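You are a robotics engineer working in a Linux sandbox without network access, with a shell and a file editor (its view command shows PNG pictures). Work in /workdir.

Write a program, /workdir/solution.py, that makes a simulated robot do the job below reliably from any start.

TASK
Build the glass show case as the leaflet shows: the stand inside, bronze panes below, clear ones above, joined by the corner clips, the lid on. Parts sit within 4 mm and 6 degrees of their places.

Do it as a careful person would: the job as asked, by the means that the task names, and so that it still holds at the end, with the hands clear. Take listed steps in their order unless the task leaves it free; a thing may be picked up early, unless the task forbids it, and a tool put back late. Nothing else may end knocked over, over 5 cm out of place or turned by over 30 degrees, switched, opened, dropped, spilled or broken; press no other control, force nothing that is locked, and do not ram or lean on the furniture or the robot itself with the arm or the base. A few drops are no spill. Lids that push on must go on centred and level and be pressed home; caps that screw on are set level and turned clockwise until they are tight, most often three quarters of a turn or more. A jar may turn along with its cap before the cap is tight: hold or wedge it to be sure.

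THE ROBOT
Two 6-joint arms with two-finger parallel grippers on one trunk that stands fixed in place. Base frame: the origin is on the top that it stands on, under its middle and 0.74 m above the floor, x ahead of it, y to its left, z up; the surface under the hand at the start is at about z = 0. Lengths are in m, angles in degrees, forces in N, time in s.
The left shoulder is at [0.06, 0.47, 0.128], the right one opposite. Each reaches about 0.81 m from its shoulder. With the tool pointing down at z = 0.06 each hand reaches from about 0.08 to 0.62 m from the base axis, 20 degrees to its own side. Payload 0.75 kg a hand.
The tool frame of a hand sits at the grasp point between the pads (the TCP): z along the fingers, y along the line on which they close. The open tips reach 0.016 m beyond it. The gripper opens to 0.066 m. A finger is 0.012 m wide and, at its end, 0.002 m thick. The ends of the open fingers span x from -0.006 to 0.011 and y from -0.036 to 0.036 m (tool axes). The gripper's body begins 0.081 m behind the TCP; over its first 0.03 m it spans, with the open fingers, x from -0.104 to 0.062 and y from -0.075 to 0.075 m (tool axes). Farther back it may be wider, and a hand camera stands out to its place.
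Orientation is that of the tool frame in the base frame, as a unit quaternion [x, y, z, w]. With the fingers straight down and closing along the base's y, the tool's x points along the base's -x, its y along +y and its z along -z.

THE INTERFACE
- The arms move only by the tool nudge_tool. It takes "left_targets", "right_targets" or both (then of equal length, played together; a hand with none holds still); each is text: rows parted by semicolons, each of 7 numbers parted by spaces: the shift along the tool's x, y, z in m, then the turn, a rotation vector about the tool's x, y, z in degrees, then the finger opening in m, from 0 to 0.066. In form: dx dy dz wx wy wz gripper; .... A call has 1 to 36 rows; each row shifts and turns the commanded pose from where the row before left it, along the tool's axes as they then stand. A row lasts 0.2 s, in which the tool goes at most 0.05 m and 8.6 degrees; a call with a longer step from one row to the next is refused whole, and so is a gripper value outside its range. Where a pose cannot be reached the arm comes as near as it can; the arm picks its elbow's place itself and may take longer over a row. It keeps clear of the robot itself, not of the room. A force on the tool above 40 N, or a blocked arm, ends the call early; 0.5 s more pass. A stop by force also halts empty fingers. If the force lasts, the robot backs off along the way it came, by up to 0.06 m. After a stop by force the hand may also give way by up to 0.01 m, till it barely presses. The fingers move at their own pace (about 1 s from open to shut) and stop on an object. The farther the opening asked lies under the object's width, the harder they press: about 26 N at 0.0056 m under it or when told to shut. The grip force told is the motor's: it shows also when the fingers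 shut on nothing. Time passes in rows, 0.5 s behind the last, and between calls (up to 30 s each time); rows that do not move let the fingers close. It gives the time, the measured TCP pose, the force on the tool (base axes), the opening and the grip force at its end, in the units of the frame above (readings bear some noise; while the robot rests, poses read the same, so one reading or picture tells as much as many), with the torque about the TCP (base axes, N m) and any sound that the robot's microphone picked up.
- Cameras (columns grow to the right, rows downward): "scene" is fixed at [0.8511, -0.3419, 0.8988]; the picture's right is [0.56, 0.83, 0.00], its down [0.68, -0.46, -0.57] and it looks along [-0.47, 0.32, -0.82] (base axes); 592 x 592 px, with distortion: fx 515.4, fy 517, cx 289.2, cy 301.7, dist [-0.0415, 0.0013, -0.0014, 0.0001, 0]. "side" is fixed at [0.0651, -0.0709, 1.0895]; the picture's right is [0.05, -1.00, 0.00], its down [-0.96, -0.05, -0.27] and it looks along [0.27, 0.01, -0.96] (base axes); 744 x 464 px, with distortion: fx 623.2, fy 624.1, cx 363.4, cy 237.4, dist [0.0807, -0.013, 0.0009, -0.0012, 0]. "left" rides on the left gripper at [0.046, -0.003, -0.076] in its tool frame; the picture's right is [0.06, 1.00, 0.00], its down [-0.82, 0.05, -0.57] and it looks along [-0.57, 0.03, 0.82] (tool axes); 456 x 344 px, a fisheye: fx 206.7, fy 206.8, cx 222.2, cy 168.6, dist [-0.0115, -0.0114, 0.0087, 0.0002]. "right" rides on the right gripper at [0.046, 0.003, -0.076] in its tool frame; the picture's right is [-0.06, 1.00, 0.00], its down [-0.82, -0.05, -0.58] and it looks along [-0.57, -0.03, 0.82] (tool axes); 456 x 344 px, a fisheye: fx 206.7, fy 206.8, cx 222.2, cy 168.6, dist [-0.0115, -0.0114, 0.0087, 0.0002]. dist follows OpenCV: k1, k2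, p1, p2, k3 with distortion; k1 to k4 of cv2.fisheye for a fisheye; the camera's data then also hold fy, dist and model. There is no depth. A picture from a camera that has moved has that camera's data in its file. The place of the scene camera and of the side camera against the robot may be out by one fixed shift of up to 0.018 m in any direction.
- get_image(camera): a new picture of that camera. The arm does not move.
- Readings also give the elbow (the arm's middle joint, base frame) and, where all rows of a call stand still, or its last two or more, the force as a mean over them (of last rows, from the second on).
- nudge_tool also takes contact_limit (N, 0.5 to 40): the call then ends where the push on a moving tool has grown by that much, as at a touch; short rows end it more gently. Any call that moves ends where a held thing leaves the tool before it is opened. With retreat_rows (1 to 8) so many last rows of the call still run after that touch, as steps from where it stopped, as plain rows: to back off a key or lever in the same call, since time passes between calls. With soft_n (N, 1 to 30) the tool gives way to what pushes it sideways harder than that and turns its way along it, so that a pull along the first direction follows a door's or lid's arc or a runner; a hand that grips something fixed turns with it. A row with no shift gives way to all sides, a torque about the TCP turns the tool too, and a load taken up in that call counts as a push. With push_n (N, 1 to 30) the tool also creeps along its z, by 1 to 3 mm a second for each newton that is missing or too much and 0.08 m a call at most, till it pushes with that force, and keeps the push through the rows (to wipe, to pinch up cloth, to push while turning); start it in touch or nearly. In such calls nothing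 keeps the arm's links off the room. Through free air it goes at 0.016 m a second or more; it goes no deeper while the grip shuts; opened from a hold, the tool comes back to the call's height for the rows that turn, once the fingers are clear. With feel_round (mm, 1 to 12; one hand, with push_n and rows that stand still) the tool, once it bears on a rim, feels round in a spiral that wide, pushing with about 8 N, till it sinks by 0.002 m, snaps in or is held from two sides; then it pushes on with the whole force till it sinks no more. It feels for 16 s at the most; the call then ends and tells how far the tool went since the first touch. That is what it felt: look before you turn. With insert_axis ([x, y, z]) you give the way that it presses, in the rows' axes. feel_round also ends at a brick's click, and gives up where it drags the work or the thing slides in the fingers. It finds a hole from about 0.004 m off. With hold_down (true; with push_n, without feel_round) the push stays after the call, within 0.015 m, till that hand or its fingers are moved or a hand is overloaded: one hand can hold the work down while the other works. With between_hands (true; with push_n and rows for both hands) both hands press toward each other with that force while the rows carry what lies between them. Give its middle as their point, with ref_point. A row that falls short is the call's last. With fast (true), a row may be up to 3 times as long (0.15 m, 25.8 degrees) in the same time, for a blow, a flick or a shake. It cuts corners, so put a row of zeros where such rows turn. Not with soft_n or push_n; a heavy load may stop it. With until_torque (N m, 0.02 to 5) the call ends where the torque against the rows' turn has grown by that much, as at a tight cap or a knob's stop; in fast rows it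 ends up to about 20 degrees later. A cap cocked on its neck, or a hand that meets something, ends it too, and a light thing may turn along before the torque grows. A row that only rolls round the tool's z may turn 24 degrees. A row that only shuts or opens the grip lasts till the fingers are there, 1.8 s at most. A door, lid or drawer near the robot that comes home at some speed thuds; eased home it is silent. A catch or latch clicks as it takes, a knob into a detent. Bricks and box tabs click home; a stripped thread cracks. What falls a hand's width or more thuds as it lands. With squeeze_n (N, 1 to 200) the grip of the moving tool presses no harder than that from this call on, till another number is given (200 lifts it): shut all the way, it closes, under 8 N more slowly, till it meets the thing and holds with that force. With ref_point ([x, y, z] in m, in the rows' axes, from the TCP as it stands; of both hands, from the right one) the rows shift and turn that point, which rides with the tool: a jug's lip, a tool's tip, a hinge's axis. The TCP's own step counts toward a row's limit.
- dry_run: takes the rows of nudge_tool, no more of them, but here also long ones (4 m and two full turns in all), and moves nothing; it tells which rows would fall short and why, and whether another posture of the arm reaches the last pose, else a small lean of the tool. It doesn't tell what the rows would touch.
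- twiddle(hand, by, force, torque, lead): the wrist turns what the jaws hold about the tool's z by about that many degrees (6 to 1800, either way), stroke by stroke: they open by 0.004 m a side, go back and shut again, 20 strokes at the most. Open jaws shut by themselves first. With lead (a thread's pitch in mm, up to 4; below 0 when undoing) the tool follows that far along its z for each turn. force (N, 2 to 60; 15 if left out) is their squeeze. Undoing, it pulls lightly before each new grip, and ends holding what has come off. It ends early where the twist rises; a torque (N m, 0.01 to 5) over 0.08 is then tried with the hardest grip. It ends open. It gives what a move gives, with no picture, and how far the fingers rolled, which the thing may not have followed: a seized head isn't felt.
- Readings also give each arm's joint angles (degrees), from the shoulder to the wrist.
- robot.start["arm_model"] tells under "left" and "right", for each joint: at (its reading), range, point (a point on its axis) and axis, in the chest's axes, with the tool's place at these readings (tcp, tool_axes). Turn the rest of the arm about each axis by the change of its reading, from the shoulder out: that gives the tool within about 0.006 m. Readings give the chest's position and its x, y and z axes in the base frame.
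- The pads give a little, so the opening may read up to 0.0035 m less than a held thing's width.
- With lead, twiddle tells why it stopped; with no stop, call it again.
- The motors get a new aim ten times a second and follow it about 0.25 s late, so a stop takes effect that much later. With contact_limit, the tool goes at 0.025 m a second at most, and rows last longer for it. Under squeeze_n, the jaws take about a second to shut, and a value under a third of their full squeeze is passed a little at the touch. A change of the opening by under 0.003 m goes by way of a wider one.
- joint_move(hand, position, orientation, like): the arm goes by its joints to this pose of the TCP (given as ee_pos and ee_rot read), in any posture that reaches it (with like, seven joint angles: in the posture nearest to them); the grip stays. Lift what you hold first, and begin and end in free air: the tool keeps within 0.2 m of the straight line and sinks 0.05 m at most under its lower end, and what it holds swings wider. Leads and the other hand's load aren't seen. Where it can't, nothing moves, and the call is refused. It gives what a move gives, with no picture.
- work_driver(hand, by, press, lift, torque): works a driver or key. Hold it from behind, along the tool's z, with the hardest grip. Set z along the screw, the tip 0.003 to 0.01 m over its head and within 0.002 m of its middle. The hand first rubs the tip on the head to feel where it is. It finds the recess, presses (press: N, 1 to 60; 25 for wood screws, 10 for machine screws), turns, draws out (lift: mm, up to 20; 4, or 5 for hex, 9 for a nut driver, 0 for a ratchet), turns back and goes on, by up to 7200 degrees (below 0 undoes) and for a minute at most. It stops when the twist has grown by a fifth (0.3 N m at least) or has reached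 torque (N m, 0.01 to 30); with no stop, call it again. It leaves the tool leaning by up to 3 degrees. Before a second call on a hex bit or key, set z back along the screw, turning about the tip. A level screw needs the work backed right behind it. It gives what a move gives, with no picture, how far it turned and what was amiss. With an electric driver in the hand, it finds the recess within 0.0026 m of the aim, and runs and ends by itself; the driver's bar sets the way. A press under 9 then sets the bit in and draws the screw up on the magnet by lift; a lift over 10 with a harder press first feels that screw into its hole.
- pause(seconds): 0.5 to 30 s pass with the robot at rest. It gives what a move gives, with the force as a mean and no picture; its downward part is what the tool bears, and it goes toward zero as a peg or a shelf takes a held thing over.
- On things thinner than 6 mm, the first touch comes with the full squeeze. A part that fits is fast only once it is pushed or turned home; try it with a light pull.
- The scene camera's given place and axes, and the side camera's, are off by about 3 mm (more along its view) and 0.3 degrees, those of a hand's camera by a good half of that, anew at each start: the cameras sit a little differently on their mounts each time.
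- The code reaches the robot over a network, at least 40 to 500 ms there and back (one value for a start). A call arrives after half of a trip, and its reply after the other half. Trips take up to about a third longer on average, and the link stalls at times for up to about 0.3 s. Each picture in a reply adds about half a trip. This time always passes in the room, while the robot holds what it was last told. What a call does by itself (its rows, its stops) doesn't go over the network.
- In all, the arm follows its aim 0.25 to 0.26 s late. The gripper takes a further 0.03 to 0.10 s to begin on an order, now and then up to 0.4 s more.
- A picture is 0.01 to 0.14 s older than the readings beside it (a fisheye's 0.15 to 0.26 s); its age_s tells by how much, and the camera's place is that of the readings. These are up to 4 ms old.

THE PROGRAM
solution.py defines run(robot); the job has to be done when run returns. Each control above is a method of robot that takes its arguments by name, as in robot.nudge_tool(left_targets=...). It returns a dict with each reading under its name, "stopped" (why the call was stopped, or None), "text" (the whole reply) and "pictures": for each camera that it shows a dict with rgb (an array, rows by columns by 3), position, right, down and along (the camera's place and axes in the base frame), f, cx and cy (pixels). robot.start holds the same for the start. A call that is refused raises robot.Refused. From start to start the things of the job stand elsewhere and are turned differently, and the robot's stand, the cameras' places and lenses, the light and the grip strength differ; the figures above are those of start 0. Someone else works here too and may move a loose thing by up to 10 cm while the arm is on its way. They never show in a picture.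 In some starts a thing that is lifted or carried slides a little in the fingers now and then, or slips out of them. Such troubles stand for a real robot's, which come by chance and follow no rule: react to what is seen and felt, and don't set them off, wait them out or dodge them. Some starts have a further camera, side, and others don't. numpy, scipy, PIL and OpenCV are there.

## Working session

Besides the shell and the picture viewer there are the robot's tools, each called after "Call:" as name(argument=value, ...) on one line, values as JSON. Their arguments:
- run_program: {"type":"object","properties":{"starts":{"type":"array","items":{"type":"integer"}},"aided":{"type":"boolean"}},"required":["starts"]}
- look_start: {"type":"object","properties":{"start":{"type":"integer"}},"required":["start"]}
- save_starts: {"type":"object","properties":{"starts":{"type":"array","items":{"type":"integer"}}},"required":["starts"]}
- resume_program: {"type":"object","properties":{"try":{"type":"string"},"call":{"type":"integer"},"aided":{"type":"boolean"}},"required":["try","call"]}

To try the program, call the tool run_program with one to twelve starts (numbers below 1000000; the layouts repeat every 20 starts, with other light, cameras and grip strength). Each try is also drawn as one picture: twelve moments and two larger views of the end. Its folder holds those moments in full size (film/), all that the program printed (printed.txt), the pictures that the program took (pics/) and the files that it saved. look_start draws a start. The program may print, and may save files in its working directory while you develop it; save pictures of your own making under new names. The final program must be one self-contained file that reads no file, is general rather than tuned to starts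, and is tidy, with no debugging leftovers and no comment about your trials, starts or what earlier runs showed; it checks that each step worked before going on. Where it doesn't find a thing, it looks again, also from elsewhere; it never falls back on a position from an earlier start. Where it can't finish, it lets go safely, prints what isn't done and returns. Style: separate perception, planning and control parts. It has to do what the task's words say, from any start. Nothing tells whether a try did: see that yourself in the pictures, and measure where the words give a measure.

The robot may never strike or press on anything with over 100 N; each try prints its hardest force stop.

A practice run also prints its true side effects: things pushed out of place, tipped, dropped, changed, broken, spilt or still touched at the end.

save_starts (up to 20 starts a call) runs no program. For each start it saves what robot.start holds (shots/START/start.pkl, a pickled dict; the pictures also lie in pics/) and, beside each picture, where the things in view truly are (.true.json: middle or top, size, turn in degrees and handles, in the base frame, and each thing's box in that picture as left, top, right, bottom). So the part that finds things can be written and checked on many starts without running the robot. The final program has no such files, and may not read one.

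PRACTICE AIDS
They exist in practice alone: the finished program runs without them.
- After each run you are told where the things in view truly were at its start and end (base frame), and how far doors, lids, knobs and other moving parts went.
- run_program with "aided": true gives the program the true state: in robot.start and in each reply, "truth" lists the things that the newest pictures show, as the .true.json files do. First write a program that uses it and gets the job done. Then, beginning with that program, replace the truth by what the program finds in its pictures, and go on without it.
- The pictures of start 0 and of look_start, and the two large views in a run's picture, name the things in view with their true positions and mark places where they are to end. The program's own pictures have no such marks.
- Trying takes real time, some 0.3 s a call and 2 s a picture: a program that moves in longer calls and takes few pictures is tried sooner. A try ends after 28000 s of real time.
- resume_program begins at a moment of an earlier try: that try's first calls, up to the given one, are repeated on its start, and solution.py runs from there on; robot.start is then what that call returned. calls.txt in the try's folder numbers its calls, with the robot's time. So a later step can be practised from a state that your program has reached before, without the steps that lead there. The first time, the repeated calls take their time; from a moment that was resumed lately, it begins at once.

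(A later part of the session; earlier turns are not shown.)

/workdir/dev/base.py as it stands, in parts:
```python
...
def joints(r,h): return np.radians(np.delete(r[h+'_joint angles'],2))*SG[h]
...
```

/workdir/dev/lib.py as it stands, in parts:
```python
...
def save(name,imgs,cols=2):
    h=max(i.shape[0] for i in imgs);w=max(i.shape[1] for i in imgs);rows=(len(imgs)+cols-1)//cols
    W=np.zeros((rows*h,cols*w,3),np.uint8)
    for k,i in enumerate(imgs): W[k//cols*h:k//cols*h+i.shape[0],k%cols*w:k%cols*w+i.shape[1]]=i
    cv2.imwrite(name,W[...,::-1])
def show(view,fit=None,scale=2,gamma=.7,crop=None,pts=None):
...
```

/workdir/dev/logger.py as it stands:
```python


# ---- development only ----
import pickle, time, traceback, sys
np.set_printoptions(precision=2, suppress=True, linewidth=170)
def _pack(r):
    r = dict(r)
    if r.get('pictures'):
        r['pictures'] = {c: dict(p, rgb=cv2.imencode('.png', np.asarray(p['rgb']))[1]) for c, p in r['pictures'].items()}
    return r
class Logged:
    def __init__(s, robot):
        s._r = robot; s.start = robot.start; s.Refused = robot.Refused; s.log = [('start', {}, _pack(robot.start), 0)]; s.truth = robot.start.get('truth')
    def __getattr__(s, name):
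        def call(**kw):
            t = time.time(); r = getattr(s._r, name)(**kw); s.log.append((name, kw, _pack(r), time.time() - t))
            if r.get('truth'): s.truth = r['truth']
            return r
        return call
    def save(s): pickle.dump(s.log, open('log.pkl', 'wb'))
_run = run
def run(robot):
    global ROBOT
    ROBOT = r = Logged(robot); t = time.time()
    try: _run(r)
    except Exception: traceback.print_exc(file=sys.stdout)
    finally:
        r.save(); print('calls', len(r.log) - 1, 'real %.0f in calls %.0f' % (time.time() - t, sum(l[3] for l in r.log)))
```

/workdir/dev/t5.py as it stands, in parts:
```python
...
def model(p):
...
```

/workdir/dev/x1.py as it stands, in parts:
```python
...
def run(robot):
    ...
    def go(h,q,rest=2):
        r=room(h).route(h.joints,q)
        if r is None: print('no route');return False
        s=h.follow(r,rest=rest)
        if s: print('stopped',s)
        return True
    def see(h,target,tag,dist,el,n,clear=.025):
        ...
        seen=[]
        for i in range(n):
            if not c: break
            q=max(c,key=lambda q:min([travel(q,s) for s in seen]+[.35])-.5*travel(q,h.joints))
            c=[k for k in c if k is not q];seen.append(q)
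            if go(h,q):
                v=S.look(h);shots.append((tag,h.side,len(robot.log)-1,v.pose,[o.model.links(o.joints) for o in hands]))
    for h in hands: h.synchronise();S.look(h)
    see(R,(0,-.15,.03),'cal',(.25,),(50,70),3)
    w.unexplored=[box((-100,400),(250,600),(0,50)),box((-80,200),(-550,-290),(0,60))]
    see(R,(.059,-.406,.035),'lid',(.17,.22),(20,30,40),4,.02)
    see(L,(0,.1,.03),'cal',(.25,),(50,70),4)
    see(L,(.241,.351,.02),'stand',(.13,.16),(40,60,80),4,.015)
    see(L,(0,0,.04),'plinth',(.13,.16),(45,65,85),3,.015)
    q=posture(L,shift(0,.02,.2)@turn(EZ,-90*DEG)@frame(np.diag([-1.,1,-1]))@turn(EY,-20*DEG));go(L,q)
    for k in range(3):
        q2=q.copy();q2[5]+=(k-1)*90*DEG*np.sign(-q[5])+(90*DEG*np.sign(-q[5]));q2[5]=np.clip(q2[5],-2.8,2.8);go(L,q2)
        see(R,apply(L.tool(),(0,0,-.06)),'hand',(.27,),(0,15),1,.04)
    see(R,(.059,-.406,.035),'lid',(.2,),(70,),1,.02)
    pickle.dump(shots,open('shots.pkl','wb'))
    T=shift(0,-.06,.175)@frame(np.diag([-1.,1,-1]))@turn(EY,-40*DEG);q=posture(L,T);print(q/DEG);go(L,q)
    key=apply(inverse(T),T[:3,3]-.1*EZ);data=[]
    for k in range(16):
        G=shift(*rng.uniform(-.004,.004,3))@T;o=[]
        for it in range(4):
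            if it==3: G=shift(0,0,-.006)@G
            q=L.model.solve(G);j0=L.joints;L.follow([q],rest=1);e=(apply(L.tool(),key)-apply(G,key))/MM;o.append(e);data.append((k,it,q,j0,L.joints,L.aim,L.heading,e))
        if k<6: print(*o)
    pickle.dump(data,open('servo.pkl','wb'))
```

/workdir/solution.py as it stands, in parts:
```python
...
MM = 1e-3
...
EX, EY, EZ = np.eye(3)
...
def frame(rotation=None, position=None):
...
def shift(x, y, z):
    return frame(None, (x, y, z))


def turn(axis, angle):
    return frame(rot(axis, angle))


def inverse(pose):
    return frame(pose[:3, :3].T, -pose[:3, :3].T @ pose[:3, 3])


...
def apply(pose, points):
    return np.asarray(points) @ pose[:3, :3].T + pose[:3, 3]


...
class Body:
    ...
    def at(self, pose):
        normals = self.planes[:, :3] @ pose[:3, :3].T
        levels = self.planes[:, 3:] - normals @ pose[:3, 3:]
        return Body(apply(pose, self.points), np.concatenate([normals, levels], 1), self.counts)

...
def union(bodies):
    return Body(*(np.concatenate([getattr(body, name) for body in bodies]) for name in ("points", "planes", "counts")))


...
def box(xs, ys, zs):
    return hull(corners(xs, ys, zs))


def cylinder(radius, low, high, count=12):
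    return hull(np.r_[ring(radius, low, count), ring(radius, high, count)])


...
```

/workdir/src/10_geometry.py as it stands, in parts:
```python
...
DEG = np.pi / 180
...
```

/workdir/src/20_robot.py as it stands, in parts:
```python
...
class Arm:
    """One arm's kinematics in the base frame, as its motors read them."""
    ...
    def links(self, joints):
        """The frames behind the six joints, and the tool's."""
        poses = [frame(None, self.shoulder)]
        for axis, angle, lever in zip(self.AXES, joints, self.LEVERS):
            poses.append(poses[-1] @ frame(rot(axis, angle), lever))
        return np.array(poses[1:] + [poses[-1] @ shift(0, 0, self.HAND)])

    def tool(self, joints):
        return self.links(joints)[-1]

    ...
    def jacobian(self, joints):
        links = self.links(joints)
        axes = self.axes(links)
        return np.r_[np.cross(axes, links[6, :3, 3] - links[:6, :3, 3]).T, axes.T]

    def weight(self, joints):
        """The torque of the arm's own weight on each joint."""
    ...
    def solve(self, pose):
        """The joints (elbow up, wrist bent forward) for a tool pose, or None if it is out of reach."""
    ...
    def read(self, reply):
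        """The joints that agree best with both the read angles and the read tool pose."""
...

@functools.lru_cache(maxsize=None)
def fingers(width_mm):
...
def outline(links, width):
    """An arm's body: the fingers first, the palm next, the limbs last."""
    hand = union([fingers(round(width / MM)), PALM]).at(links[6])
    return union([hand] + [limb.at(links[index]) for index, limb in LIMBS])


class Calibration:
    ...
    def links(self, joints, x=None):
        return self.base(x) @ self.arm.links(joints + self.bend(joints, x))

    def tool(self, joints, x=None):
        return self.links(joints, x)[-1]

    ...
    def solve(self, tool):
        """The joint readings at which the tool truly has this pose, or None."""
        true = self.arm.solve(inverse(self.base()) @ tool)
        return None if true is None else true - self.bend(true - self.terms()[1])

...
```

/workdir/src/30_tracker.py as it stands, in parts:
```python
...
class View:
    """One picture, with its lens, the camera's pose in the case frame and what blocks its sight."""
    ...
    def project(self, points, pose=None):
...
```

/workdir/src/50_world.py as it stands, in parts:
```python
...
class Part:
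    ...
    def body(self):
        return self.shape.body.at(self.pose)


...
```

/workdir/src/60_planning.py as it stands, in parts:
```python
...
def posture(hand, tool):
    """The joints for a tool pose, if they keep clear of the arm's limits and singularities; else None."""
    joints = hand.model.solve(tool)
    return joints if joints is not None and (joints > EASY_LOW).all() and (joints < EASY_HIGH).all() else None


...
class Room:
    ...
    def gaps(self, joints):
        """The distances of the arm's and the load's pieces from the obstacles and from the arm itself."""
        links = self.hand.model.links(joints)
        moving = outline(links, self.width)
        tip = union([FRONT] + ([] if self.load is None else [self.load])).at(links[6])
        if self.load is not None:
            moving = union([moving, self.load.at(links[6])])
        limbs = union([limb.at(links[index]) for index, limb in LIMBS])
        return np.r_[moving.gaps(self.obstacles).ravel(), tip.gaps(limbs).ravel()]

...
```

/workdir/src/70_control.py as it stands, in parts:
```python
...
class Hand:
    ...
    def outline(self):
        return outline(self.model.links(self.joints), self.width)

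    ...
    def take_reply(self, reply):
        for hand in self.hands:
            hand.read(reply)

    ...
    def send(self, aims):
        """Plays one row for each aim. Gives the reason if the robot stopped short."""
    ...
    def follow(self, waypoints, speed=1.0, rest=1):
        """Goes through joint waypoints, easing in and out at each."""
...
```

```bash
cd /workdir; cat >> dev/lib.py <<'E'

def load(run):
    if not isinstance(run,str): run=sorted(glob.glob('/workdir/runs/%03d_*'%run))[0]
    L=pickle.load(open(run+'/log.pkl','rb'))
    for n,k,r,t in L:
        for p in (r.get('pictures') or {}).values(): p['rgb']=cv2.imdecode(p['rgb'],-1)
    return L
E
cat > dev/t9.py <<'E'
exec(open('dev/lib.py').read())
L=load(7)
a=np.array([(k[[x for x in k if 'targets' in x][0]].count(';')+1,t) for n,k,r,t in L if n=='nudge_tool']);print(np.polyfit(a[:,0],a[:,1],1),np.mean([t for n,k,r,t in L if n=='get_image']))
D=pickle.load(open('runs/007_start0/servo.pkl','rb'))
for k,it,q,j0,j1,aim,hd,e in D[:40]: print(it,'want',(q-j0)/DEG,'got',(j1-j0)/DEG,'lag',(aim-j1)/DEG)
E
python3 dev/t9.py
```

```text
[0.12 0.54] 1.510021487871806
0 want [ 0.14  0.96 -0.47 -0.06 -0.45 -0.06] got [ 0.04  0.52 -0.27  0.03 -0.63 -0.29] lag [ 0.23 -0.08 -1.17  0.19 -0.04  0.21]
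1 want [ 0.1   0.44 -0.2  -0.08  0.19  0.22] got [ 0.06 -0.01  0.02 -0.24 -0.05  0.16] lag [ 0.16 -0.08 -1.19  0.23  0.41  0.26]
2 want [ 0.03  0.45 -0.22  0.16  0.24  0.06] got [-0.01  0.23 -0.35  0.34  0.54  0.03] lag [ 0.17 -0.3  -0.84  0.25 -0.12  0.23]
3 want [ 0.04  0.19  1.33 -0.08 -1.21 -0.71] got [ 0.02  0.06  1.62 -0.11 -1.16 -0.83] lag [ 0.15 -0.39 -0.36  0.21 -0.27 -0.08]
0 want [-0.39 -1.43  0.03 -0.02  1.17  0.59] got [-0.6  -1.77  1.17 -0.1   0.74  0.3 ] lag [ 0.08 -2.06 -1.21  0.2   0.61  0.48]
1 want [ 0.21  0.34 -1.14  0.08  0.43  0.28] got [ 0.01 -0.07 -0.78  0.31  0.59  0.13] lag [ 0.32 -0.09 -1.32  0.13  0.02  0.35]
2 want [ 0.19  0.41 -0.36 -0.23 -0.16  0.15] got [ 0.01  0.11 -0.26 -0.21  0.03 -0.02] lag [ 0.31 -0.2  -1.06  0.05 -0.41  0.37]
3 want [ 0.18  0.27  1.11  0.07 -1.09 -0.58] got [ 0.1   0.08  1.66 -0.07 -1.29 -0.8 ] lag [ 0.21 -0.32 -0.62  0.44 -0.02  0.02]
0 want [ 0.56  0.71 -2.07  0.01  0.66  1.23] got [ 0.48  0.5  -2.3  -0.    1.06  1.32] lag [ 0.21 -0.3  -0.74  0.33 -0.22  0.11]
1 want [ 0.08  0.21  0.23  0.01 -0.4  -0.09] got [ 0.03  0.03  0.99 -0.01 -0.8  -0.44] lag [ 0.18 -0.33 -0.83  0.37  0.18  0.26]
2 want [ 0.05  0.18 -0.76  0.02  0.4   0.35] got [ 0.01 -0.03 -0.57 -0.01  0.52  0.42] lag [ 0.17 -0.3  -1.15  0.44  0.06  0.13]
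3 want [ 0.04  0.18  1.01  0.13 -1.02 -0.81] got [-0.03  0.09  2.06  0.1  -1.62 -1.1 ] lag [ 0.2  -0.42 -1.12  0.46  0.37  0.08]
0 want [ 0.36  0.07 -1.34 -0.03  0.64  0.7 ] got [ 0.28 -0.02 -0.91  0.01  0.6   0.72] lag [ 0.21 -0.41 -1.4   0.3   0.23  0.19]
1 want [ 0.08  0.1  -0.43 -0.04  0.05 -0.01] got [ 0.01  0.02 -0.08 -0.01  0.03 -0.02] lag [ 0.2  -0.44 -1.32  0.19  0.2   0.17]
2 want [ 0.07  0.07 -0.35 -0.03  0.02  0.01] got [-0.   -0.   -0.2  -0.01  0.1  -0.01] lag [ 0.2  -0.43 -1.12  0.11  0.1   0.2 ]
3 want [ 0.07  0.08  0.99  0.09 -0.97 -0.71] got [ 0.01  0.07  2.02  0.03 -1.59 -0.88] lag [ 0.19 -0.5  -1.1   0.46  0.4  -0.04]
0 want [-0.15  1.95 -6.78 -0.22  3.72  2.42] got [-0.35  1.51 -6.48 -0.11  3.72  1.98] lag [ 0.07 -0.09 -1.27 -0.03  0.18  0.64]
1 want [ 0.2   0.44 -0.3  -0.11 -0.    0.44] got [ 0.04  0.22 -0.53 -0.27  0.25  0.53] lag [ 0.29 -0.32 -0.73  0.23 -0.08  0.11]
2 want [ 0.16  0.21  0.23  0.16 -0.25 -0.09] got [ 0.08  0.01  0.41  0.29 -0.39 -0.09] lag [ 0.21 -0.33 -0.24  0.3  -0.08 -0.1 ]
3 want [ 0.08  0.11  1.13 -0.04 -0.8  -0.77] got [-0.01  0.09  1.29  0.06 -0.81 -1.13] lag [ 0.22 -0.5  -0.23  0.2  -0.22  0.16]
0 want [-0.32 -2.32  3.21  0.03 -0.53 -0.61] got [-0.33 -2.17  3.11  0.04 -0.31 -0.56] lag [-0.12 -2.55  0.03  0.38 -0.44 -0.24]
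1 want [ 0.01 -0.15  0.1  -0.01 -0.22 -0.04] got [-0.01 -0.05  0.07  0.   -0.   -0.01] lag [-0.09 -2.5  -0.04  0.35 -0.44 -0.24]
2 want [ 0.02 -0.1   0.03 -0.01 -0.22 -0.04] got [-0.   -0.04  0.04 -0.01  0.   -0.  ] lag [-0.05 -2.47 -0.08  0.32 -0.44 -0.24]
3 want [ 0.02 -0.08  1.16  0.1  -1.11 -0.77] got [-0.    0.01  1.1  -0.   -0.79 -0.7 ] lag [-0.   -2.49 -0.01  0.53 -0.54 -0.27]
0 want [ 0.05  1.01 -2.28 -0.01  0.62  0.73] got [-0.03  0.05 -1.22  0.03  0.31  0.38] lag [ 0.15  0.44 -2.03  0.36  0.48  0.56]
1 want [ 0.08  0.96 -1.06 -0.04  0.31  0.36] got [-0.    0.04 -0.07  0.06  0.01  0.  ] lag [ 0.21  0.4  -1.96  0.18  0.47  0.56]
2 want [ 0.08  0.92 -0.99 -0.1   0.29  0.36] got [-0.    0.04 -0.02  0.    0.01 -0.  ] lag [ 0.21  0.36 -1.95 -0.03  0.46  0.56]
3 want [ 0.08  0.86  0.19 -0.01 -0.62 -0.38] got [ 0.03  0.05  1.59 -0.1  -1.24 -0.79] lag [ 0.18  0.3  -1.47  0.16  0.41  0.21]
0 want [-0.05  0.17 -2.34 -0.03  1.91  1.34] got [-0.01 -0.04 -2.42 -0.2   2.23  1.29] lag [-0.01 -0.3  -0.89  0.24 -0.13  0.25]
1 want [-0.04  0.21  0.08  0.17 -0.31  0.05] got [ 0.01  0.04  0.58  0.01 -0.54  0.11] lag [-0.1  -0.33 -0.86  0.59  0.01  0.14]
2 want [-0.04  0.17 -0.5   0.15  0.23 -0.06] got [-0.18  0.01  0.05  0.31  0.03 -0.1 ] lag [ 0.   -0.34 -1.52  0.27  0.38  0.06]
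3 want [ 0.13  0.14  0.64 -0.07 -0.7  -0.7 ] got [-0.02  0.03  1.56 -0.14 -1.07 -1.13] lag [ 0.28 -0.4  -0.99  0.31  0.15  0.23]
0 want [ 0.51  1.14 -4.46 -0.17  2.08  2.3 ] got [ 0.31  0.23 -3.12 -0.21  1.64  1.82] lag [ 0.33  0.39 -2.31  0.11  0.62  0.69]
1 want [ 0.2   0.91 -1.34  0.04  0.44  0.49] got [ 0.14  0.04 -0.26 -0.03  0.01  0.13] lag [ 0.2   0.35 -2.05  0.25  0.61  0.55]
2 want [ 0.07  0.87 -1.08  0.07  0.44  0.35] got [ 0.05  0.18 -0.32  0.04  0.08  0.11] lag [ 0.15  0.17 -1.73  0.41  0.53  0.45]
3 want [ 0.01  0.61  0.52  0.11 -0.58 -0.51] got [ 0.02  0.42  0.14 -0.01 -0.16 -0.42] lag [ 0.13 -0.32  0.31  0.56 -0.64 -0.3 ]
0 want [ 0.36 -0.3   0.66  0.06 -0.48  0.32] got [ 0.15 -0.08  1.06  0.29 -0.49 -0.09] lag [ 0.34 -2.63 -0.47  0.2  -0.22  0.61]
1 want [ 0.21 -0.22 -0.4  -0.24  0.    0.41] got [ 0.06 -0.25 -0.46 -0.27 -0.17  0.29] lag [ 0.27 -2.38 -0.91  0.11 -0.04  0.32]
2 want [0.14 0.03 0.06 0.03 0.17 0.12] got [ 0.04 -0.08  0.44  0.    0.1   0.23] lag [ 0.24 -1.87 -0.93  0.21  0.25  0.09]
3 want [ 0.11  0.07  0.83  0.13 -0.84 -0.85] got [ 0.04  0.    1.13  0.05 -0.96 -1.14] lag [ 0.2  -0.81 -0.37  0.52 -0.1   0.09]
```

```bash
cd /workdir; cat > dev/t9.py <<'E'
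exec(open('dev/lib.py').read())
L=load(7);arm=Arm('left',L[0][2])
D=pickle.load(open('runs/007_start0/servo.pkl','rb'));Rs=[l[2] for l in L[-len(D):]];K=np.array([43,265,227,10.4,37,10.4]);E=[]
for (k,it,q,j0,j1,aim,hd,e),r in zip(D,Rs):
    J=arm.jacobian(j1);tau=-J.T@np.r_[r['left_force'],r['left_torque']];f=tau/K/DEG
    res=(aim-j1)/DEG-f;E.append(res)
    if k<9: print(it,'got',(j1-j0)/DEG,'fric',f,'rest',res[[1,2,4]],J@(res+arm.weight(j1)*[0,.16,.13,0,.2,0])*DEG*np.r_[[1e3]*3,[57]*3])
print(np.mean(E,0),np.std(E,0),arm.weight(j1))
E
python3 dev/t9.py
```

```text
0 got [ 0.04  0.52 -0.27  0.03 -0.63 -0.29] fric [-0.97  0.02 -0.23 -0.22 -1.85 -0.14] rest [-0.11 -0.93  1.82] [ 11.45   9.73 -11.12   2.66   0.23   1.99]
1 got [ 0.06 -0.01  0.02 -0.24 -0.05  0.16] fric [-0.83 -0.13 -0.28  0.3  -1.35  0.1 ] rest [ 0.05 -0.91  1.76] [  8.27   8.24 -13.75   2.57   0.72   1.87]
2 got [-0.01  0.23 -0.35  0.34  0.54  0.03] fric [-0.48 -0.09 -0.27  1.01 -1.56  0.03] rest [-0.21 -0.57  1.43] [  3.23   6.2  -14.28   2.24   1.34   1.3 ]
3 got [ 0.02  0.06  1.62 -0.11 -1.16 -0.83] fric [ 0.46  0.26  0.31 -1.76  0.94 -0.22] rest [-0.65 -0.67 -1.21] [ 3.55 -4.83 -2.79  0.26 -1.99 -1.07]
0 got [-0.6  -1.77  1.17 -0.1   0.74  0.3 ] fric [ 1.35  0.07  0.53 -1.03  3.45 -0.05] rest [-2.13 -1.74 -2.84] [ -5.86 -16.85  17.19  -3.48  -2.19  -3.29]
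1 got [ 0.01 -0.07 -0.78  0.31  0.59  0.13] fric [-1.55 -0.15 -0.53  1.2  -2.83  0.02] rest [ 0.06 -0.8   2.85] [ 12.78  14.97 -16.41   3.38   1.91   3.22]
2 got [ 0.01  0.11 -0.26 -0.21  0.03 -0.02] fric [-1.22 -0.2  -0.59  1.81 -3.27  0.1 ] rest [-0.   -0.47  2.86] [  7.62  13.94 -19.12   3.46   2.64   2.9 ]
3 got [ 0.1   0.08  1.66 -0.07 -1.29 -0.8 ] fric [ 0.87  0.14  0.27 -0.66  1.08 -0.2 ] rest [-0.46 -0.89 -1.11] [-1.94 -7.4  -4.92  0.12 -1.13 -1.45]
0 got [ 0.48  0.5  -2.3  -0.    1.06  1.32] fric [-1.12 -0.13 -0.37  0.54 -1.99 -0.04] rest [-0.17 -0.37  1.77] [ 10.51  11.06 -14.72   2.84   0.94   2.22]
1 got [ 0.03  0.03  0.99 -0.01 -0.8  -0.44] fric [ 0.96  0.23  0.32 -0.79  1.11 -0.22] rest [-0.56 -1.15 -0.93] [-2.85 -7.89 -2.55  0.1  -1.24 -1.66]
2 got [ 0.01 -0.03 -0.57 -0.01  0.52  0.42] fric [-1.91 -0.17 -0.52  0.76 -2.74  0.1 ] rest [-0.13 -0.63  2.79] [ 16.55  17.05 -14.26   3.33   1.2    3.64]
3 got [-0.03  0.09  2.06  0.1  -1.62 -1.1 ] fric [ 0.6   0.3   0.4  -1.73  1.32  0.01] rest [-0.72 -1.53 -0.95] [ 3.68 -6.63  3.25 -0.43 -2.37 -1.01]
0 got [ 0.28 -0.02 -0.91  0.01  0.6   0.72] fric [-1.5  -0.24 -0.49  1.02 -2.21  0.02] rest [-0.17 -0.91  2.44] [ 12.52  13.49 -12.83   2.72   1.42   2.97]
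1 got [ 0.01  0.02 -0.08 -0.01  0.03 -0.02] fric [-1.11 -0.08 -0.29  0.32 -1.62  0.04] rest [-0.35 -1.03  1.82] [10.91  9.86 -8.98  2.07  0.66  2.26]
2 got [-0.   -0.   -0.2  -0.01  0.1  -0.01] fric [-2.14 -0.25 -0.59  0.83 -2.84  0.06] rest [-0.18 -0.53  2.93] [ 17.7   18.9  -15.15   3.45   1.62   3.9 ]
3 got [ 0.01  0.07  2.02  0.03 -1.59 -0.88] fric [ 0.74  0.23  0.38 -1.27  1.51 -0.15] rest [-0.72 -1.48 -1.11] [ 1.16 -8.03  2.1  -0.59 -1.93 -1.29]
0 got [-0.35  1.51 -6.48 -0.11  3.72  1.98] fric [-1.82 -0.2  -0.57  0.68 -3.11  0.06] rest [ 0.11 -0.7   3.28] [ 13.58  17.09 -17.7    4.11   1.78   3.25]
1 got [ 0.04  0.22 -0.53 -0.27  0.25  0.53] fric [-0.82  0.03 -0.25  0.16 -1.85 -0.25] rest [-0.34 -0.48  1.77] [  9.38  10.12 -12.2    2.76   0.63   1.84]
2 got [ 0.08  0.01  0.41  0.29 -0.39 -0.09] fric [ 0.37  0.26  0.29 -1.19  0.79 -0.  ] rest [-0.59 -0.53 -0.87] [ 3.39 -3.03 -5.35  0.48 -1.43 -0.46]
3 got [-0.01  0.09  1.29  0.06 -0.81 -1.13] fric [ 0.08  0.24  0.3  -1.61  0.95  0.03] rest [-0.75 -0.53 -1.17] [ 7.09 -2.39 -3.08  0.31 -1.83 -0.54]
0 got [-0.33 -2.17  3.11  0.04 -0.31 -0.56] fric [ 1.21  0.06  0.53 -1.17  3.4  -0.1 ] rest [-2.62 -0.5  -3.84] [ -5.67 -16.71  15.9   -3.83  -2.55  -3.36]
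1 got [-0.01 -0.05  0.07  0.   -0.   -0.01] fric [ 1.26  0.02  0.51 -1.01  3.43 -0.09] rest [-2.53 -0.55 -3.87] [ -6.33 -17.25  14.94  -3.87  -2.36  -3.4 ]
2 got [-0.   -0.04  0.04 -0.01  0.   -0.  ] fric [ 1.45 -0.04  0.31  0.49  2.39 -0.2 ] rest [-2.43 -0.39 -2.83] [-12.55 -15.05   9.57  -3.09  -0.6   -3.08]
3 got [-0.    0.01  1.1  -0.   -0.79 -0.7 ] fric [ 1.61  0.11  0.61 -1.08  3.47  0.04] rest [-2.6  -0.62 -4.01] [ -7.9  -18.96  16.55  -4.16  -2.64  -3.63]
0 got [-0.03  0.05 -1.22  0.03  0.31  0.38] fric [-1.52 -0.28 -0.6   1.7  -2.77 -0.08] rest [ 0.73 -1.43  3.25] [ 10.53  13.39 -20.26   3.86   2.26   3.  ]
1 got [-0.    0.04 -0.07  0.06  0.01  0.  ] fric [-0.47  0.07 -0.08 -0.29 -0.96  0.1 ] rest [ 0.33 -1.88  1.43] [ 7.76  3.34 -9.41  1.92 -0.05  1.16]
2 got [-0.    0.04 -0.02  0.    0.01 -0.  ] fric [-0.76 -0.09 -0.37  1.1  -2.11  0.1 ] rest [ 0.45 -1.58  2.57] [  5.16   8.04 -16.03   2.86   1.83   2.05]
3 got [ 0.03  0.05  1.59 -0.1  -1.24 -0.79] fric [-0.14  0.2   0.27 -2.21  0.77  0.01] rest [ 0.09 -1.74 -0.37] [10.64 -2.48 -3.41  0.72 -2.28 -0.05]
0 got [-0.01 -0.04 -2.42 -0.2   2.23  1.29] fric [-1.1  -0.31 -0.62  1.99 -2.86  0.03] rest [ 0.01 -0.26  2.73] [  3.49  12.21 -20.44   3.55   2.68   2.4 ]
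1 got [ 0.01  0.04  0.58  0.01 -0.54  0.11] fric [ 0.31  0.28  0.39 -2.03  1.33  0.  ] rest [-0.62 -1.26 -1.32] [ 4.81 -6.81  1.75 -0.23 -2.78 -1.2 ]
2 got [-0.18  0.01  0.05  0.31  0.03 -0.1 ] fric [-1.39 -0.11 -0.24  0.01 -1.07 -0.17] rest [-0.23 -1.28  1.44] [13.11  8.2  -7.79  1.8   0.16  2.05]
3 got [-0.02  0.03  1.56 -0.14 -1.07 -1.13] fric [ 0.11  0.13  0.11 -0.75  0.27  0.28] rest [-0.53 -1.1  -0.12] [ 5.05 -1.07 -3.59  0.46 -0.96  0.15]
0 got [ 0.31  0.23 -3.12 -0.21  1.64  1.82] fric [-1.22 -0.16 -0.55  1.57 -3.04  0.11] rest [ 0.55 -1.76  3.66] [  9.01  13.35 -17.25   3.62   2.41   3.11]
1 got [ 0.14  0.04 -0.26 -0.03  0.01  0.13] fric [-1.37 -0.19 -0.54  1.2  -2.89 -0.04] rest [ 0.54 -1.51  3.5 ] [ 10.47  13.9  -17.53   3.86   1.94   3.04]
2 got [ 0.05  0.18 -0.32  0.04  0.08  0.11] fric [-1.29 -0.2  -0.57  1.38 -2.99 -0.02] rest [ 0.37 -1.16  3.52] [  8.89  14.38 -18.01   3.97   2.03   3.02]
3 got [ 0.02  0.42  0.14 -0.01 -0.16 -0.42] fric [ 0.67  0.3   0.31 -1.14  0.76 -0.02] rest [-0.62  0.   -1.4 ] [ 0.41 -5.03 -7.34  0.48 -1.61 -1.03]
[ 0.35 -0.74 -0.88  0.16  0.43  0.21] [1.16 1.07 0.42 1.25 2.44 0.23] [ 0.    9.19  3.99 -0.51  0.11  0.  ]
```

```bash
cd /workdir; python3 - <<'E'
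s=open('src/20_robot.py').read()
a=s.index('LIMBS = ');b=s.index('@functools')
s=s[:a]+'''TURRET = cylinder(85, -128, 35, 8)
LIMBS = ((1, box((-35, 75), (-45, 45), (0, 330))), (2, box((-30, 30), (-42, 42), (0, 300))))


'''+s[b:]
s=s.replace('''    """An arm's body: the fingers first, the palm next, the limbs last."""''','''    """The moving body of an arm."""''')
open('src/20_robot.py','w').write(s)
s=open('src/60_planning.py').read()
s=s.replace("limbs = union([limb.at(links[index]) for index, limb in LIMBS])","limbs = union([TURRET.at(links[0])] + [limb.at(links[index]) for index, limb in LIMBS])")
open('src/60_planning.py','w').write(s)
s=open('src/70_control.py').read()
s=s.replace("        return outline(self.model.links(self.joints), self.width)","        links = self.model.links(self.joints)\n        return union([outline(links, self.width), TURRET.at(links[0])])")
open('src/70_control.py','w').write(s)
s=open('dev/x1.py').read()
s=s[:s.index("    see(R,(0,-.15")]+'''    see(R,(0,-.15,.03),'cal',(.25,),(50,70),3)
    w.unexplored=[box((-100,400),(250,600),(0,50)),box((-80,200),(-550,-290),(0,60))]
    see(R,(.059,-.406,.035),'lid',(.17,.22),(25,35,45),3,.02)
    see(L,(0,.1,.03),'cal',(.25,),(50,70),2)
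    q=posture(L,shift(0,.02,.2)@turn(EZ,-90*DEG)@frame(np.diag([-1.,1,-1]))@turn(EY,-20*DEG));go(L,q)
    for k in range(3):
        q2=q.copy();q2[5]+=k*90*DEG*np.sign(-q[5]);q2[5]=np.clip(q2[5],-2.8,2.8);go(L,q2)
        see(R,apply(L.tool(),(0,0,-.06)),'hand',(.27,),(0,15),1,.04)
    see(R,(.059,-.406,.035),'lid',(.2,),(70,),1,.02)
    pickle.dump(shots,open('shots.pkl','wb'))
    T=shift(0,-.06,.175)@frame(np.diag([-1.,1,-1]))@turn(EY,-40*DEG);q=posture(L,T);go(L,q)
    key=apply(inverse(T),T[:3,3]-.1*EZ);data=[];send=L.send
    o=[]
    for k in range(14): send([L.aim+np.r_[0,0,0,0,0,.12*DEG]]);o.append(L.joints[5]/DEG)
    print('roll',np.diff(o));o=[]
    for k in range(14): send([L.aim+np.r_[.04*DEG,0,0,0,0,0]]);o.append(L.joints[0]/DEG)
    print('waist',np.diff(o))
    def dither(aims):
        aims=aims+aims[-1:]*2;n=len(aims)
        return send([a+np.r_[0,0,0,0,0,(n-1-i)%2*1.6*DEG] for i,a in enumerate(aims)])
    def jm(aims):
        pose=L.arm.tool(aims[-1]);L.take_reply(robot.joint_move(hand='left',position=pose[:3,3].tolist(),like=np.insert(np.degrees(aims[-1]*L.arm.signs),2,0).tolist(),orientation=Rotation.from_matrix(pose[:3,:3]).as_quat().tolist()));L.aim=aims[-1]
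    for name,f in(('dither',dither),('jm',jm)):
      L.send=f;E=[]
      for k in range(8):
        G=shift(*rng.uniform(-.004,.004,3))@T;o=[]
        for it in range(3):
            if it==2: G=shift(0,0,-.006)@G
            q=L.model.solve(G);j0=L.joints;L.follow([q],rest=0);e=(apply(L.tool(),key)-apply(G,key))/MM;o.append(e);data.append((k,it,q,j0,L.joints,L.aim,L.heading,e))
        E.append(o)
      print(name,np.mean(E,0).ravel(),np.std(E,0).ravel())
    pickle.dump(data,open('servo.pkl','wb'))
'''
open('dev/x2.py','w').write(s)
E
cat src/*.py dev/x2.py dev/logger.py > solution.py; python3 -c "import solution"
```

```text
(no output)
```

Call:
run_program(starts=[0], aided=true)

```text
start 0: the program ran to its end; ended at 151 s after 110 calls; force stops 0; side effects: none; picture: runs/008_start0/film.png
truly, at the start (base frame, m): display stand middle [0.546, 0.351, 0.019], turned 83.0 degrees; case lid middle [0.364, -0.406, 0.037], turned -104.0 degrees; bronze pane middle [0.31, 0.175, 0.07], turned -90.0 degrees; clear pane middle [0.31, -0.175, 0.07], turned -90.0 degrees; corner clip middle [0.347, 0.368, 0.031], turned 16.0 degrees; bronze pane middle [0.352, 0.175, 0.07], turned -90.0 degrees; clear pane middle [0.352, -0.175, 0.07], turned -90.0 degrees; corner clip middle [0.307, 0.288, 0.031], turned 73.0 degrees; bronze pane middle [0.394, 0.175, 0.07], turned -90.0 degrees; clear pane middle [0.394, -0.175, 0.07], turned -90.0 degrees; corner clip middle [0.425, 0.382, 0.031], turned 103.0 degrees; bronze pane middle [0.436, 0.175, 0.07], turned -90.0 degrees; clear pane middle [0.436, -0.175, 0.07], turned -90.0 degrees; corner clip middle [0.389, 0.308, 0.031], turned -12.0 degrees; case plinth middle [0.305, 0.0, 0.029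], turned -90.0 degrees; show case job board middle [0.335, 0.0, 0.016], turned -90.0 degrees
truly, at the end (base frame, m): display stand middle [0.546, 0.351, 0.019], turned 83.0 degrees; case lid middle [0.364, -0.406, 0.037], turned -104.0 degrees; bronze pane middle [0.31, 0.175, 0.07], turned -90.0 degrees; clear pane middle [0.31, -0.175, 0.07], turned -90.0 degrees; corner clip middle [0.347, 0.368, 0.031], turned 16.0 degrees; bronze pane middle [0.352, 0.175, 0.07], turned -90.0 degrees; clear pane middle [0.352, -0.175, 0.07], turned -90.0 degrees; corner clip middle [0.307, 0.288, 0.031], turned 73.0 degrees; bronze pane middle [0.394, 0.175, 0.07], turned -90.0 degrees; clear pane middle [0.394, -0.175, 0.07], turned -90.0 degrees; corner clip middle [0.425, 0.382, 0.031], turned 103.0 degrees; bronze pane middle [0.436, 0.175, 0.07], turned -90.0 degrees; clear pane middle [0.436, -0.175, 0.07], turned -90.0 degrees; corner clip middle [0.389, 0.308, 0.031], turned -12.0 degrees; case plinth middle [0.305, 0.0, 0.029], turned -90.0 degrees; show case job board middle [0.335, 0.0, 0.016], turned -90.0 degrees
look True doubt 45.6 sup 0.67 n 429 [-0.82 -0.01 -0.21 -1.92  1.83 -0.54]
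look True doubt 37.3 sup 0.63 n 443 [-0.08 -0.25 -0.15 -0.4   0.32  0.55]
cal 9
look True doubt 3.4 sup 0.61 n 394 [-0.8  -0.85 -0.24  0.54  0.77  0.51]
look True doubt 5.6 sup 0.59 n 432 [ 0.19  0.06 -0.75  0.17  0.64 -0.29]
look True doubt 3.1 sup 0.56 n 372 [-0.14  0.62 -0.35 -0.17  0.18 -1.01]
lid 7
stopped stopped in row 18 (right hand): the arm was blocked (upper arm on something outside); the commanded pose is now the measured one
look False doubt 2.3 sup 0.36 n 403 [ 0.95 -0.85 -0.01  0.39  0.7   0.35]
look False doubt 3.6 sup 0.16 n 48 [ 0.3  -0.96  0.2   0.87 -0.01 -0.17]
look False doubt 2.9 sup 0.23 n 103 [ 0.28 -1.07  0.46  0.98 -0.01 -0.17]
cal 8
look True doubt 6.4 sup 0.69 n 445 [ 0.46 -0.18 -0.08  0.31  0.6  -0.45]
look True doubt 3.4 sup 0.54 n 501 [ 0.32 -0.58  0.32 -0.11 -0.18 -0.17]
hand 2
look True doubt 2.6 sup 0.64 n 177 [-0.68  0.59  0.46 -0.74 -0.07 -0.28]
hand 2
look True doubt 1.7 sup 0.69 n 157 [-0.14  0.07 -0.18  0.04  0.01 -0.07]
hand 2
look True doubt 1.6 sup 0.64 n 178 [-0.22  0.01 -0.18 -0.18 -0.17  0.13]
lid 18
look True doubt 2.1 sup 0.51 n 317 [ 0.52 -0.04  0.6   0.55  0.16  0.12]
roll [ 0.    0.2  -0.01  0.61  0.    0.   -0.03  0.12  0.01  0.1   0.02  0.56  0.1 ]
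waist [-0.    0.    0.    0.06  0.07  0.01  0.06  0.01  0.11  0.01  0.07  0.03  0.11]
dither [-0.25  0.43 -0.76  0.13  0.41 -0.83  0.28  0.29 -1.05] [0.61 0.58 2.   0.78 0.62 1.87 0.38 0.68 1.55]
jm [-0.47 -0.29  0.   -0.1  -0.45  0.1   0.3  -0.23 -1.26] [0.35 0.64 2.59 0.55 0.61 1.74 0.39 0.43 1.39]
calls 110 real 124 in calls 115
```

View /workdir/runs/008_start0/film.png

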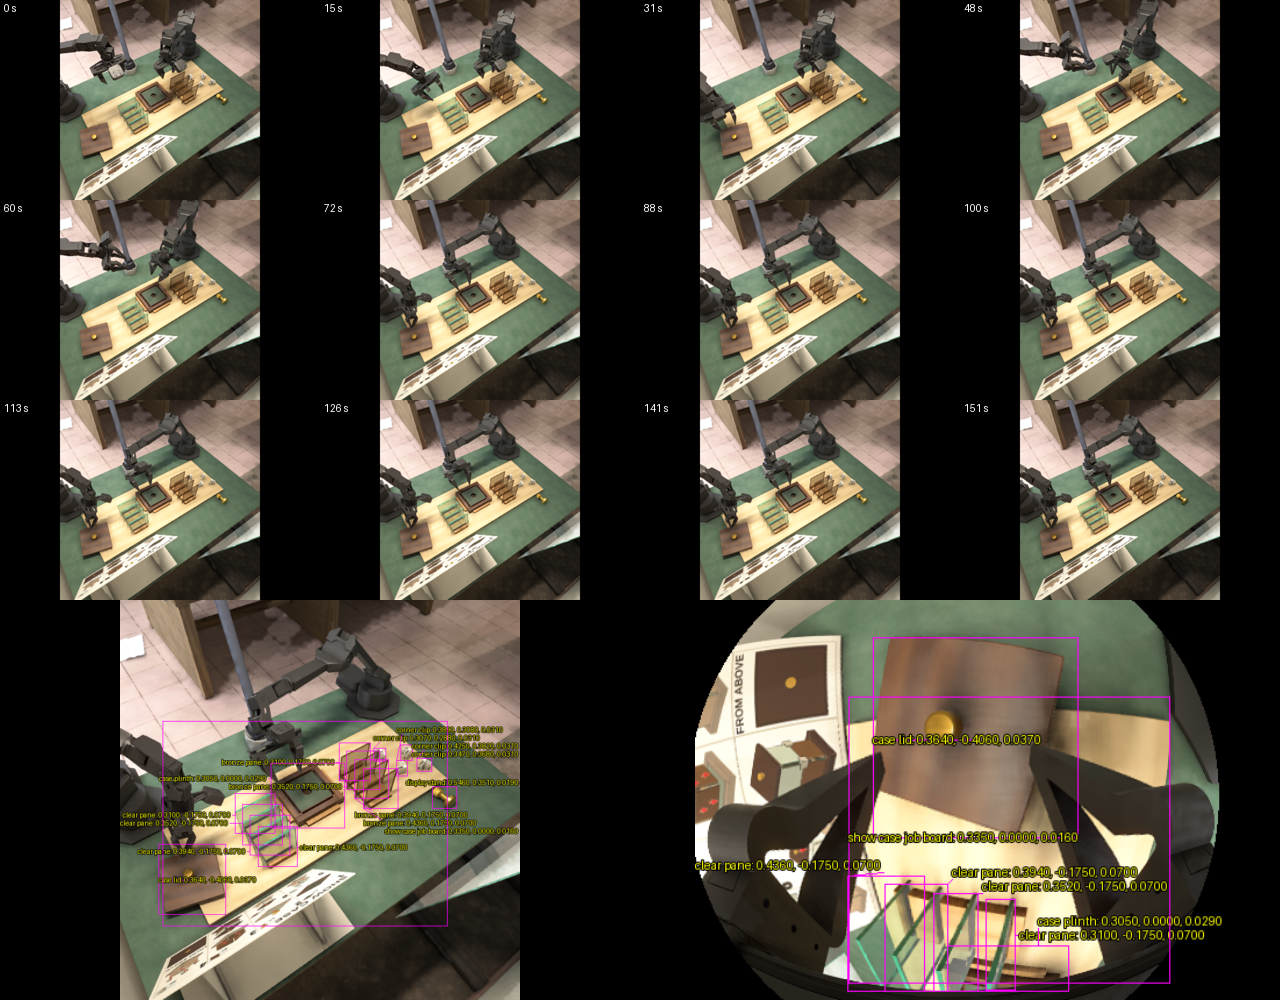

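```bash
cd /workdir; cat > dev/t9.py <<'E'
exec(open('dev/lib.py').read())
for run in (7,8):
  L=load(run);arm=Arm('right',L[0][2]);last=None
  for i,(n,k,r,t) in enumerate(L[:50]):
    if 'right_targets' in k: q=arm.read(r);print(run,i,q/DEG,'elbow',arm.links(q)[2][:3,3],r['stopped'],r['right_force'])
shots=pickle.load(open('runs/008_start0/shots.pkl','rb'));ims=[]
def wire(v,im,body,sc):
    k=0;pl=0
    for n,m in body.counts:
        P=body.points[k:k+n];on=np.abs(P@body.planes[pl:pl+m,:3].T+body.planes[pl:pl+m,3])<1e-6;k+=n;pl+=m
        for a,b in itertools.combinations(range(n),2):
            if (on[a]&on[b]).sum()>=2:
                u=(v.project(np.linspace(P[a],P[b],8))+.5)*sc-.5
                if np.abs(u).max()<3000: cv2.polylines(im,[np.int32(u*16)],False,(255,0,255),1,cv2.LINE_AA,4)
for tag,h,i,pose,links in shots:
    if tag=='hand':
        v=View(L[i][2]['pictures'][h]);v.pose=pose;im=show(v,None,4,.5);raw=im.copy();wire(v,im,outline(links[0],.066),4);ims+=[raw[:760,400:1400],im[:760,400:1400]]
save('v/a.png',ims,2)
E
python3 dev/t9.py
```

```text
7 5 [ 22.23 -31.14 149.4  -22.7   34.19  37.29] elbow [-0.04 -0.51  0.42] None [3.3, 2.3, -0.1]
7 7 [ -5.65 -43.77 148.63  19.93  48.13 -38.4 ] elbow [-0.1  -0.45  0.39] None [1.3, 1.2, -2.9]
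7 9 [-20.71 -50.53 159.17  40.82  46.3  -66.19] elbow [-0.12 -0.4   0.36] None [3.5, -0.3, 0.8]
7 11 [ -0.1  -30.39 149.04  22.39  34.27 -38.7 ] elbow [-0.04 -0.47  0.42] None [-3.4, -1.4, -0.1]
7 40 [  14.32  -30.69  138.61   -7.45   48.01 -113.18] elbow [-0.04 -0.5   0.42] None [0.0, -0.9, -2.9]
8 5 [52.69  0.7  97.11 -0.59 80.99  8.42] elbow [ 0.1  -0.42  0.43] None [0.8, 0.1, 2.8]
8 7 [  49.77  -17.21  120.43   -1.7    52.82 -125.71] elbow [ 0.04 -0.49  0.43] None [2.3, 3.3, 1.0]
8 9 [ 58.   -33.6  144.65 -22.91  30.73 -77.11] elbow [-0.   -0.57  0.41] None [2.4, 2.4, 0.4]
8 11 [ 47.22 -39.55 150.8  -29.29  40.31   1.9 ] elbow [-0.04 -0.58  0.4 ] stopped in row 18 (right hand): the arm was blocked (upper arm on something outside); the commanded pose is now the measured one [-0.8, -1.1, -1.3]
8 14 [  4.29 -26.93 144.51  13.9   38.5  -28.5 ] elbow [-0.02 -0.48  0.42] None [-2.8, -0.2, -0.8]
8 16 [ 21.1  -26.34 144.25 -17.07  38.68  31.55] elbow [-0.01 -0.5   0.42] None [-0.9, -0.3, -0.2]
8 24 [ 59.33 -24.11 113.71  12.19  34.9  -15.09] elbow [ 0.03 -0.53  0.43] None [-1.8, -3.4, -1.9]
8 27 [ 59.32 -24.31 113.81  12.42  35.29 -15.29] elbow [ 0.02 -0.53  0.43] None [1.3, 4.3, 1.0]
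8 30 [ 59.17 -23.91 113.61  12.71  35.19 -15.79] elbow [ 0.03 -0.53  0.43] None [-1.9, -2.2, -2.5]
8 32 [ 35.44 -15.24 128.09 -29.03  66.21 -39.91] elbow [ 0.04 -0.48  0.43] None [0.2, 0.3, 1.5]
```

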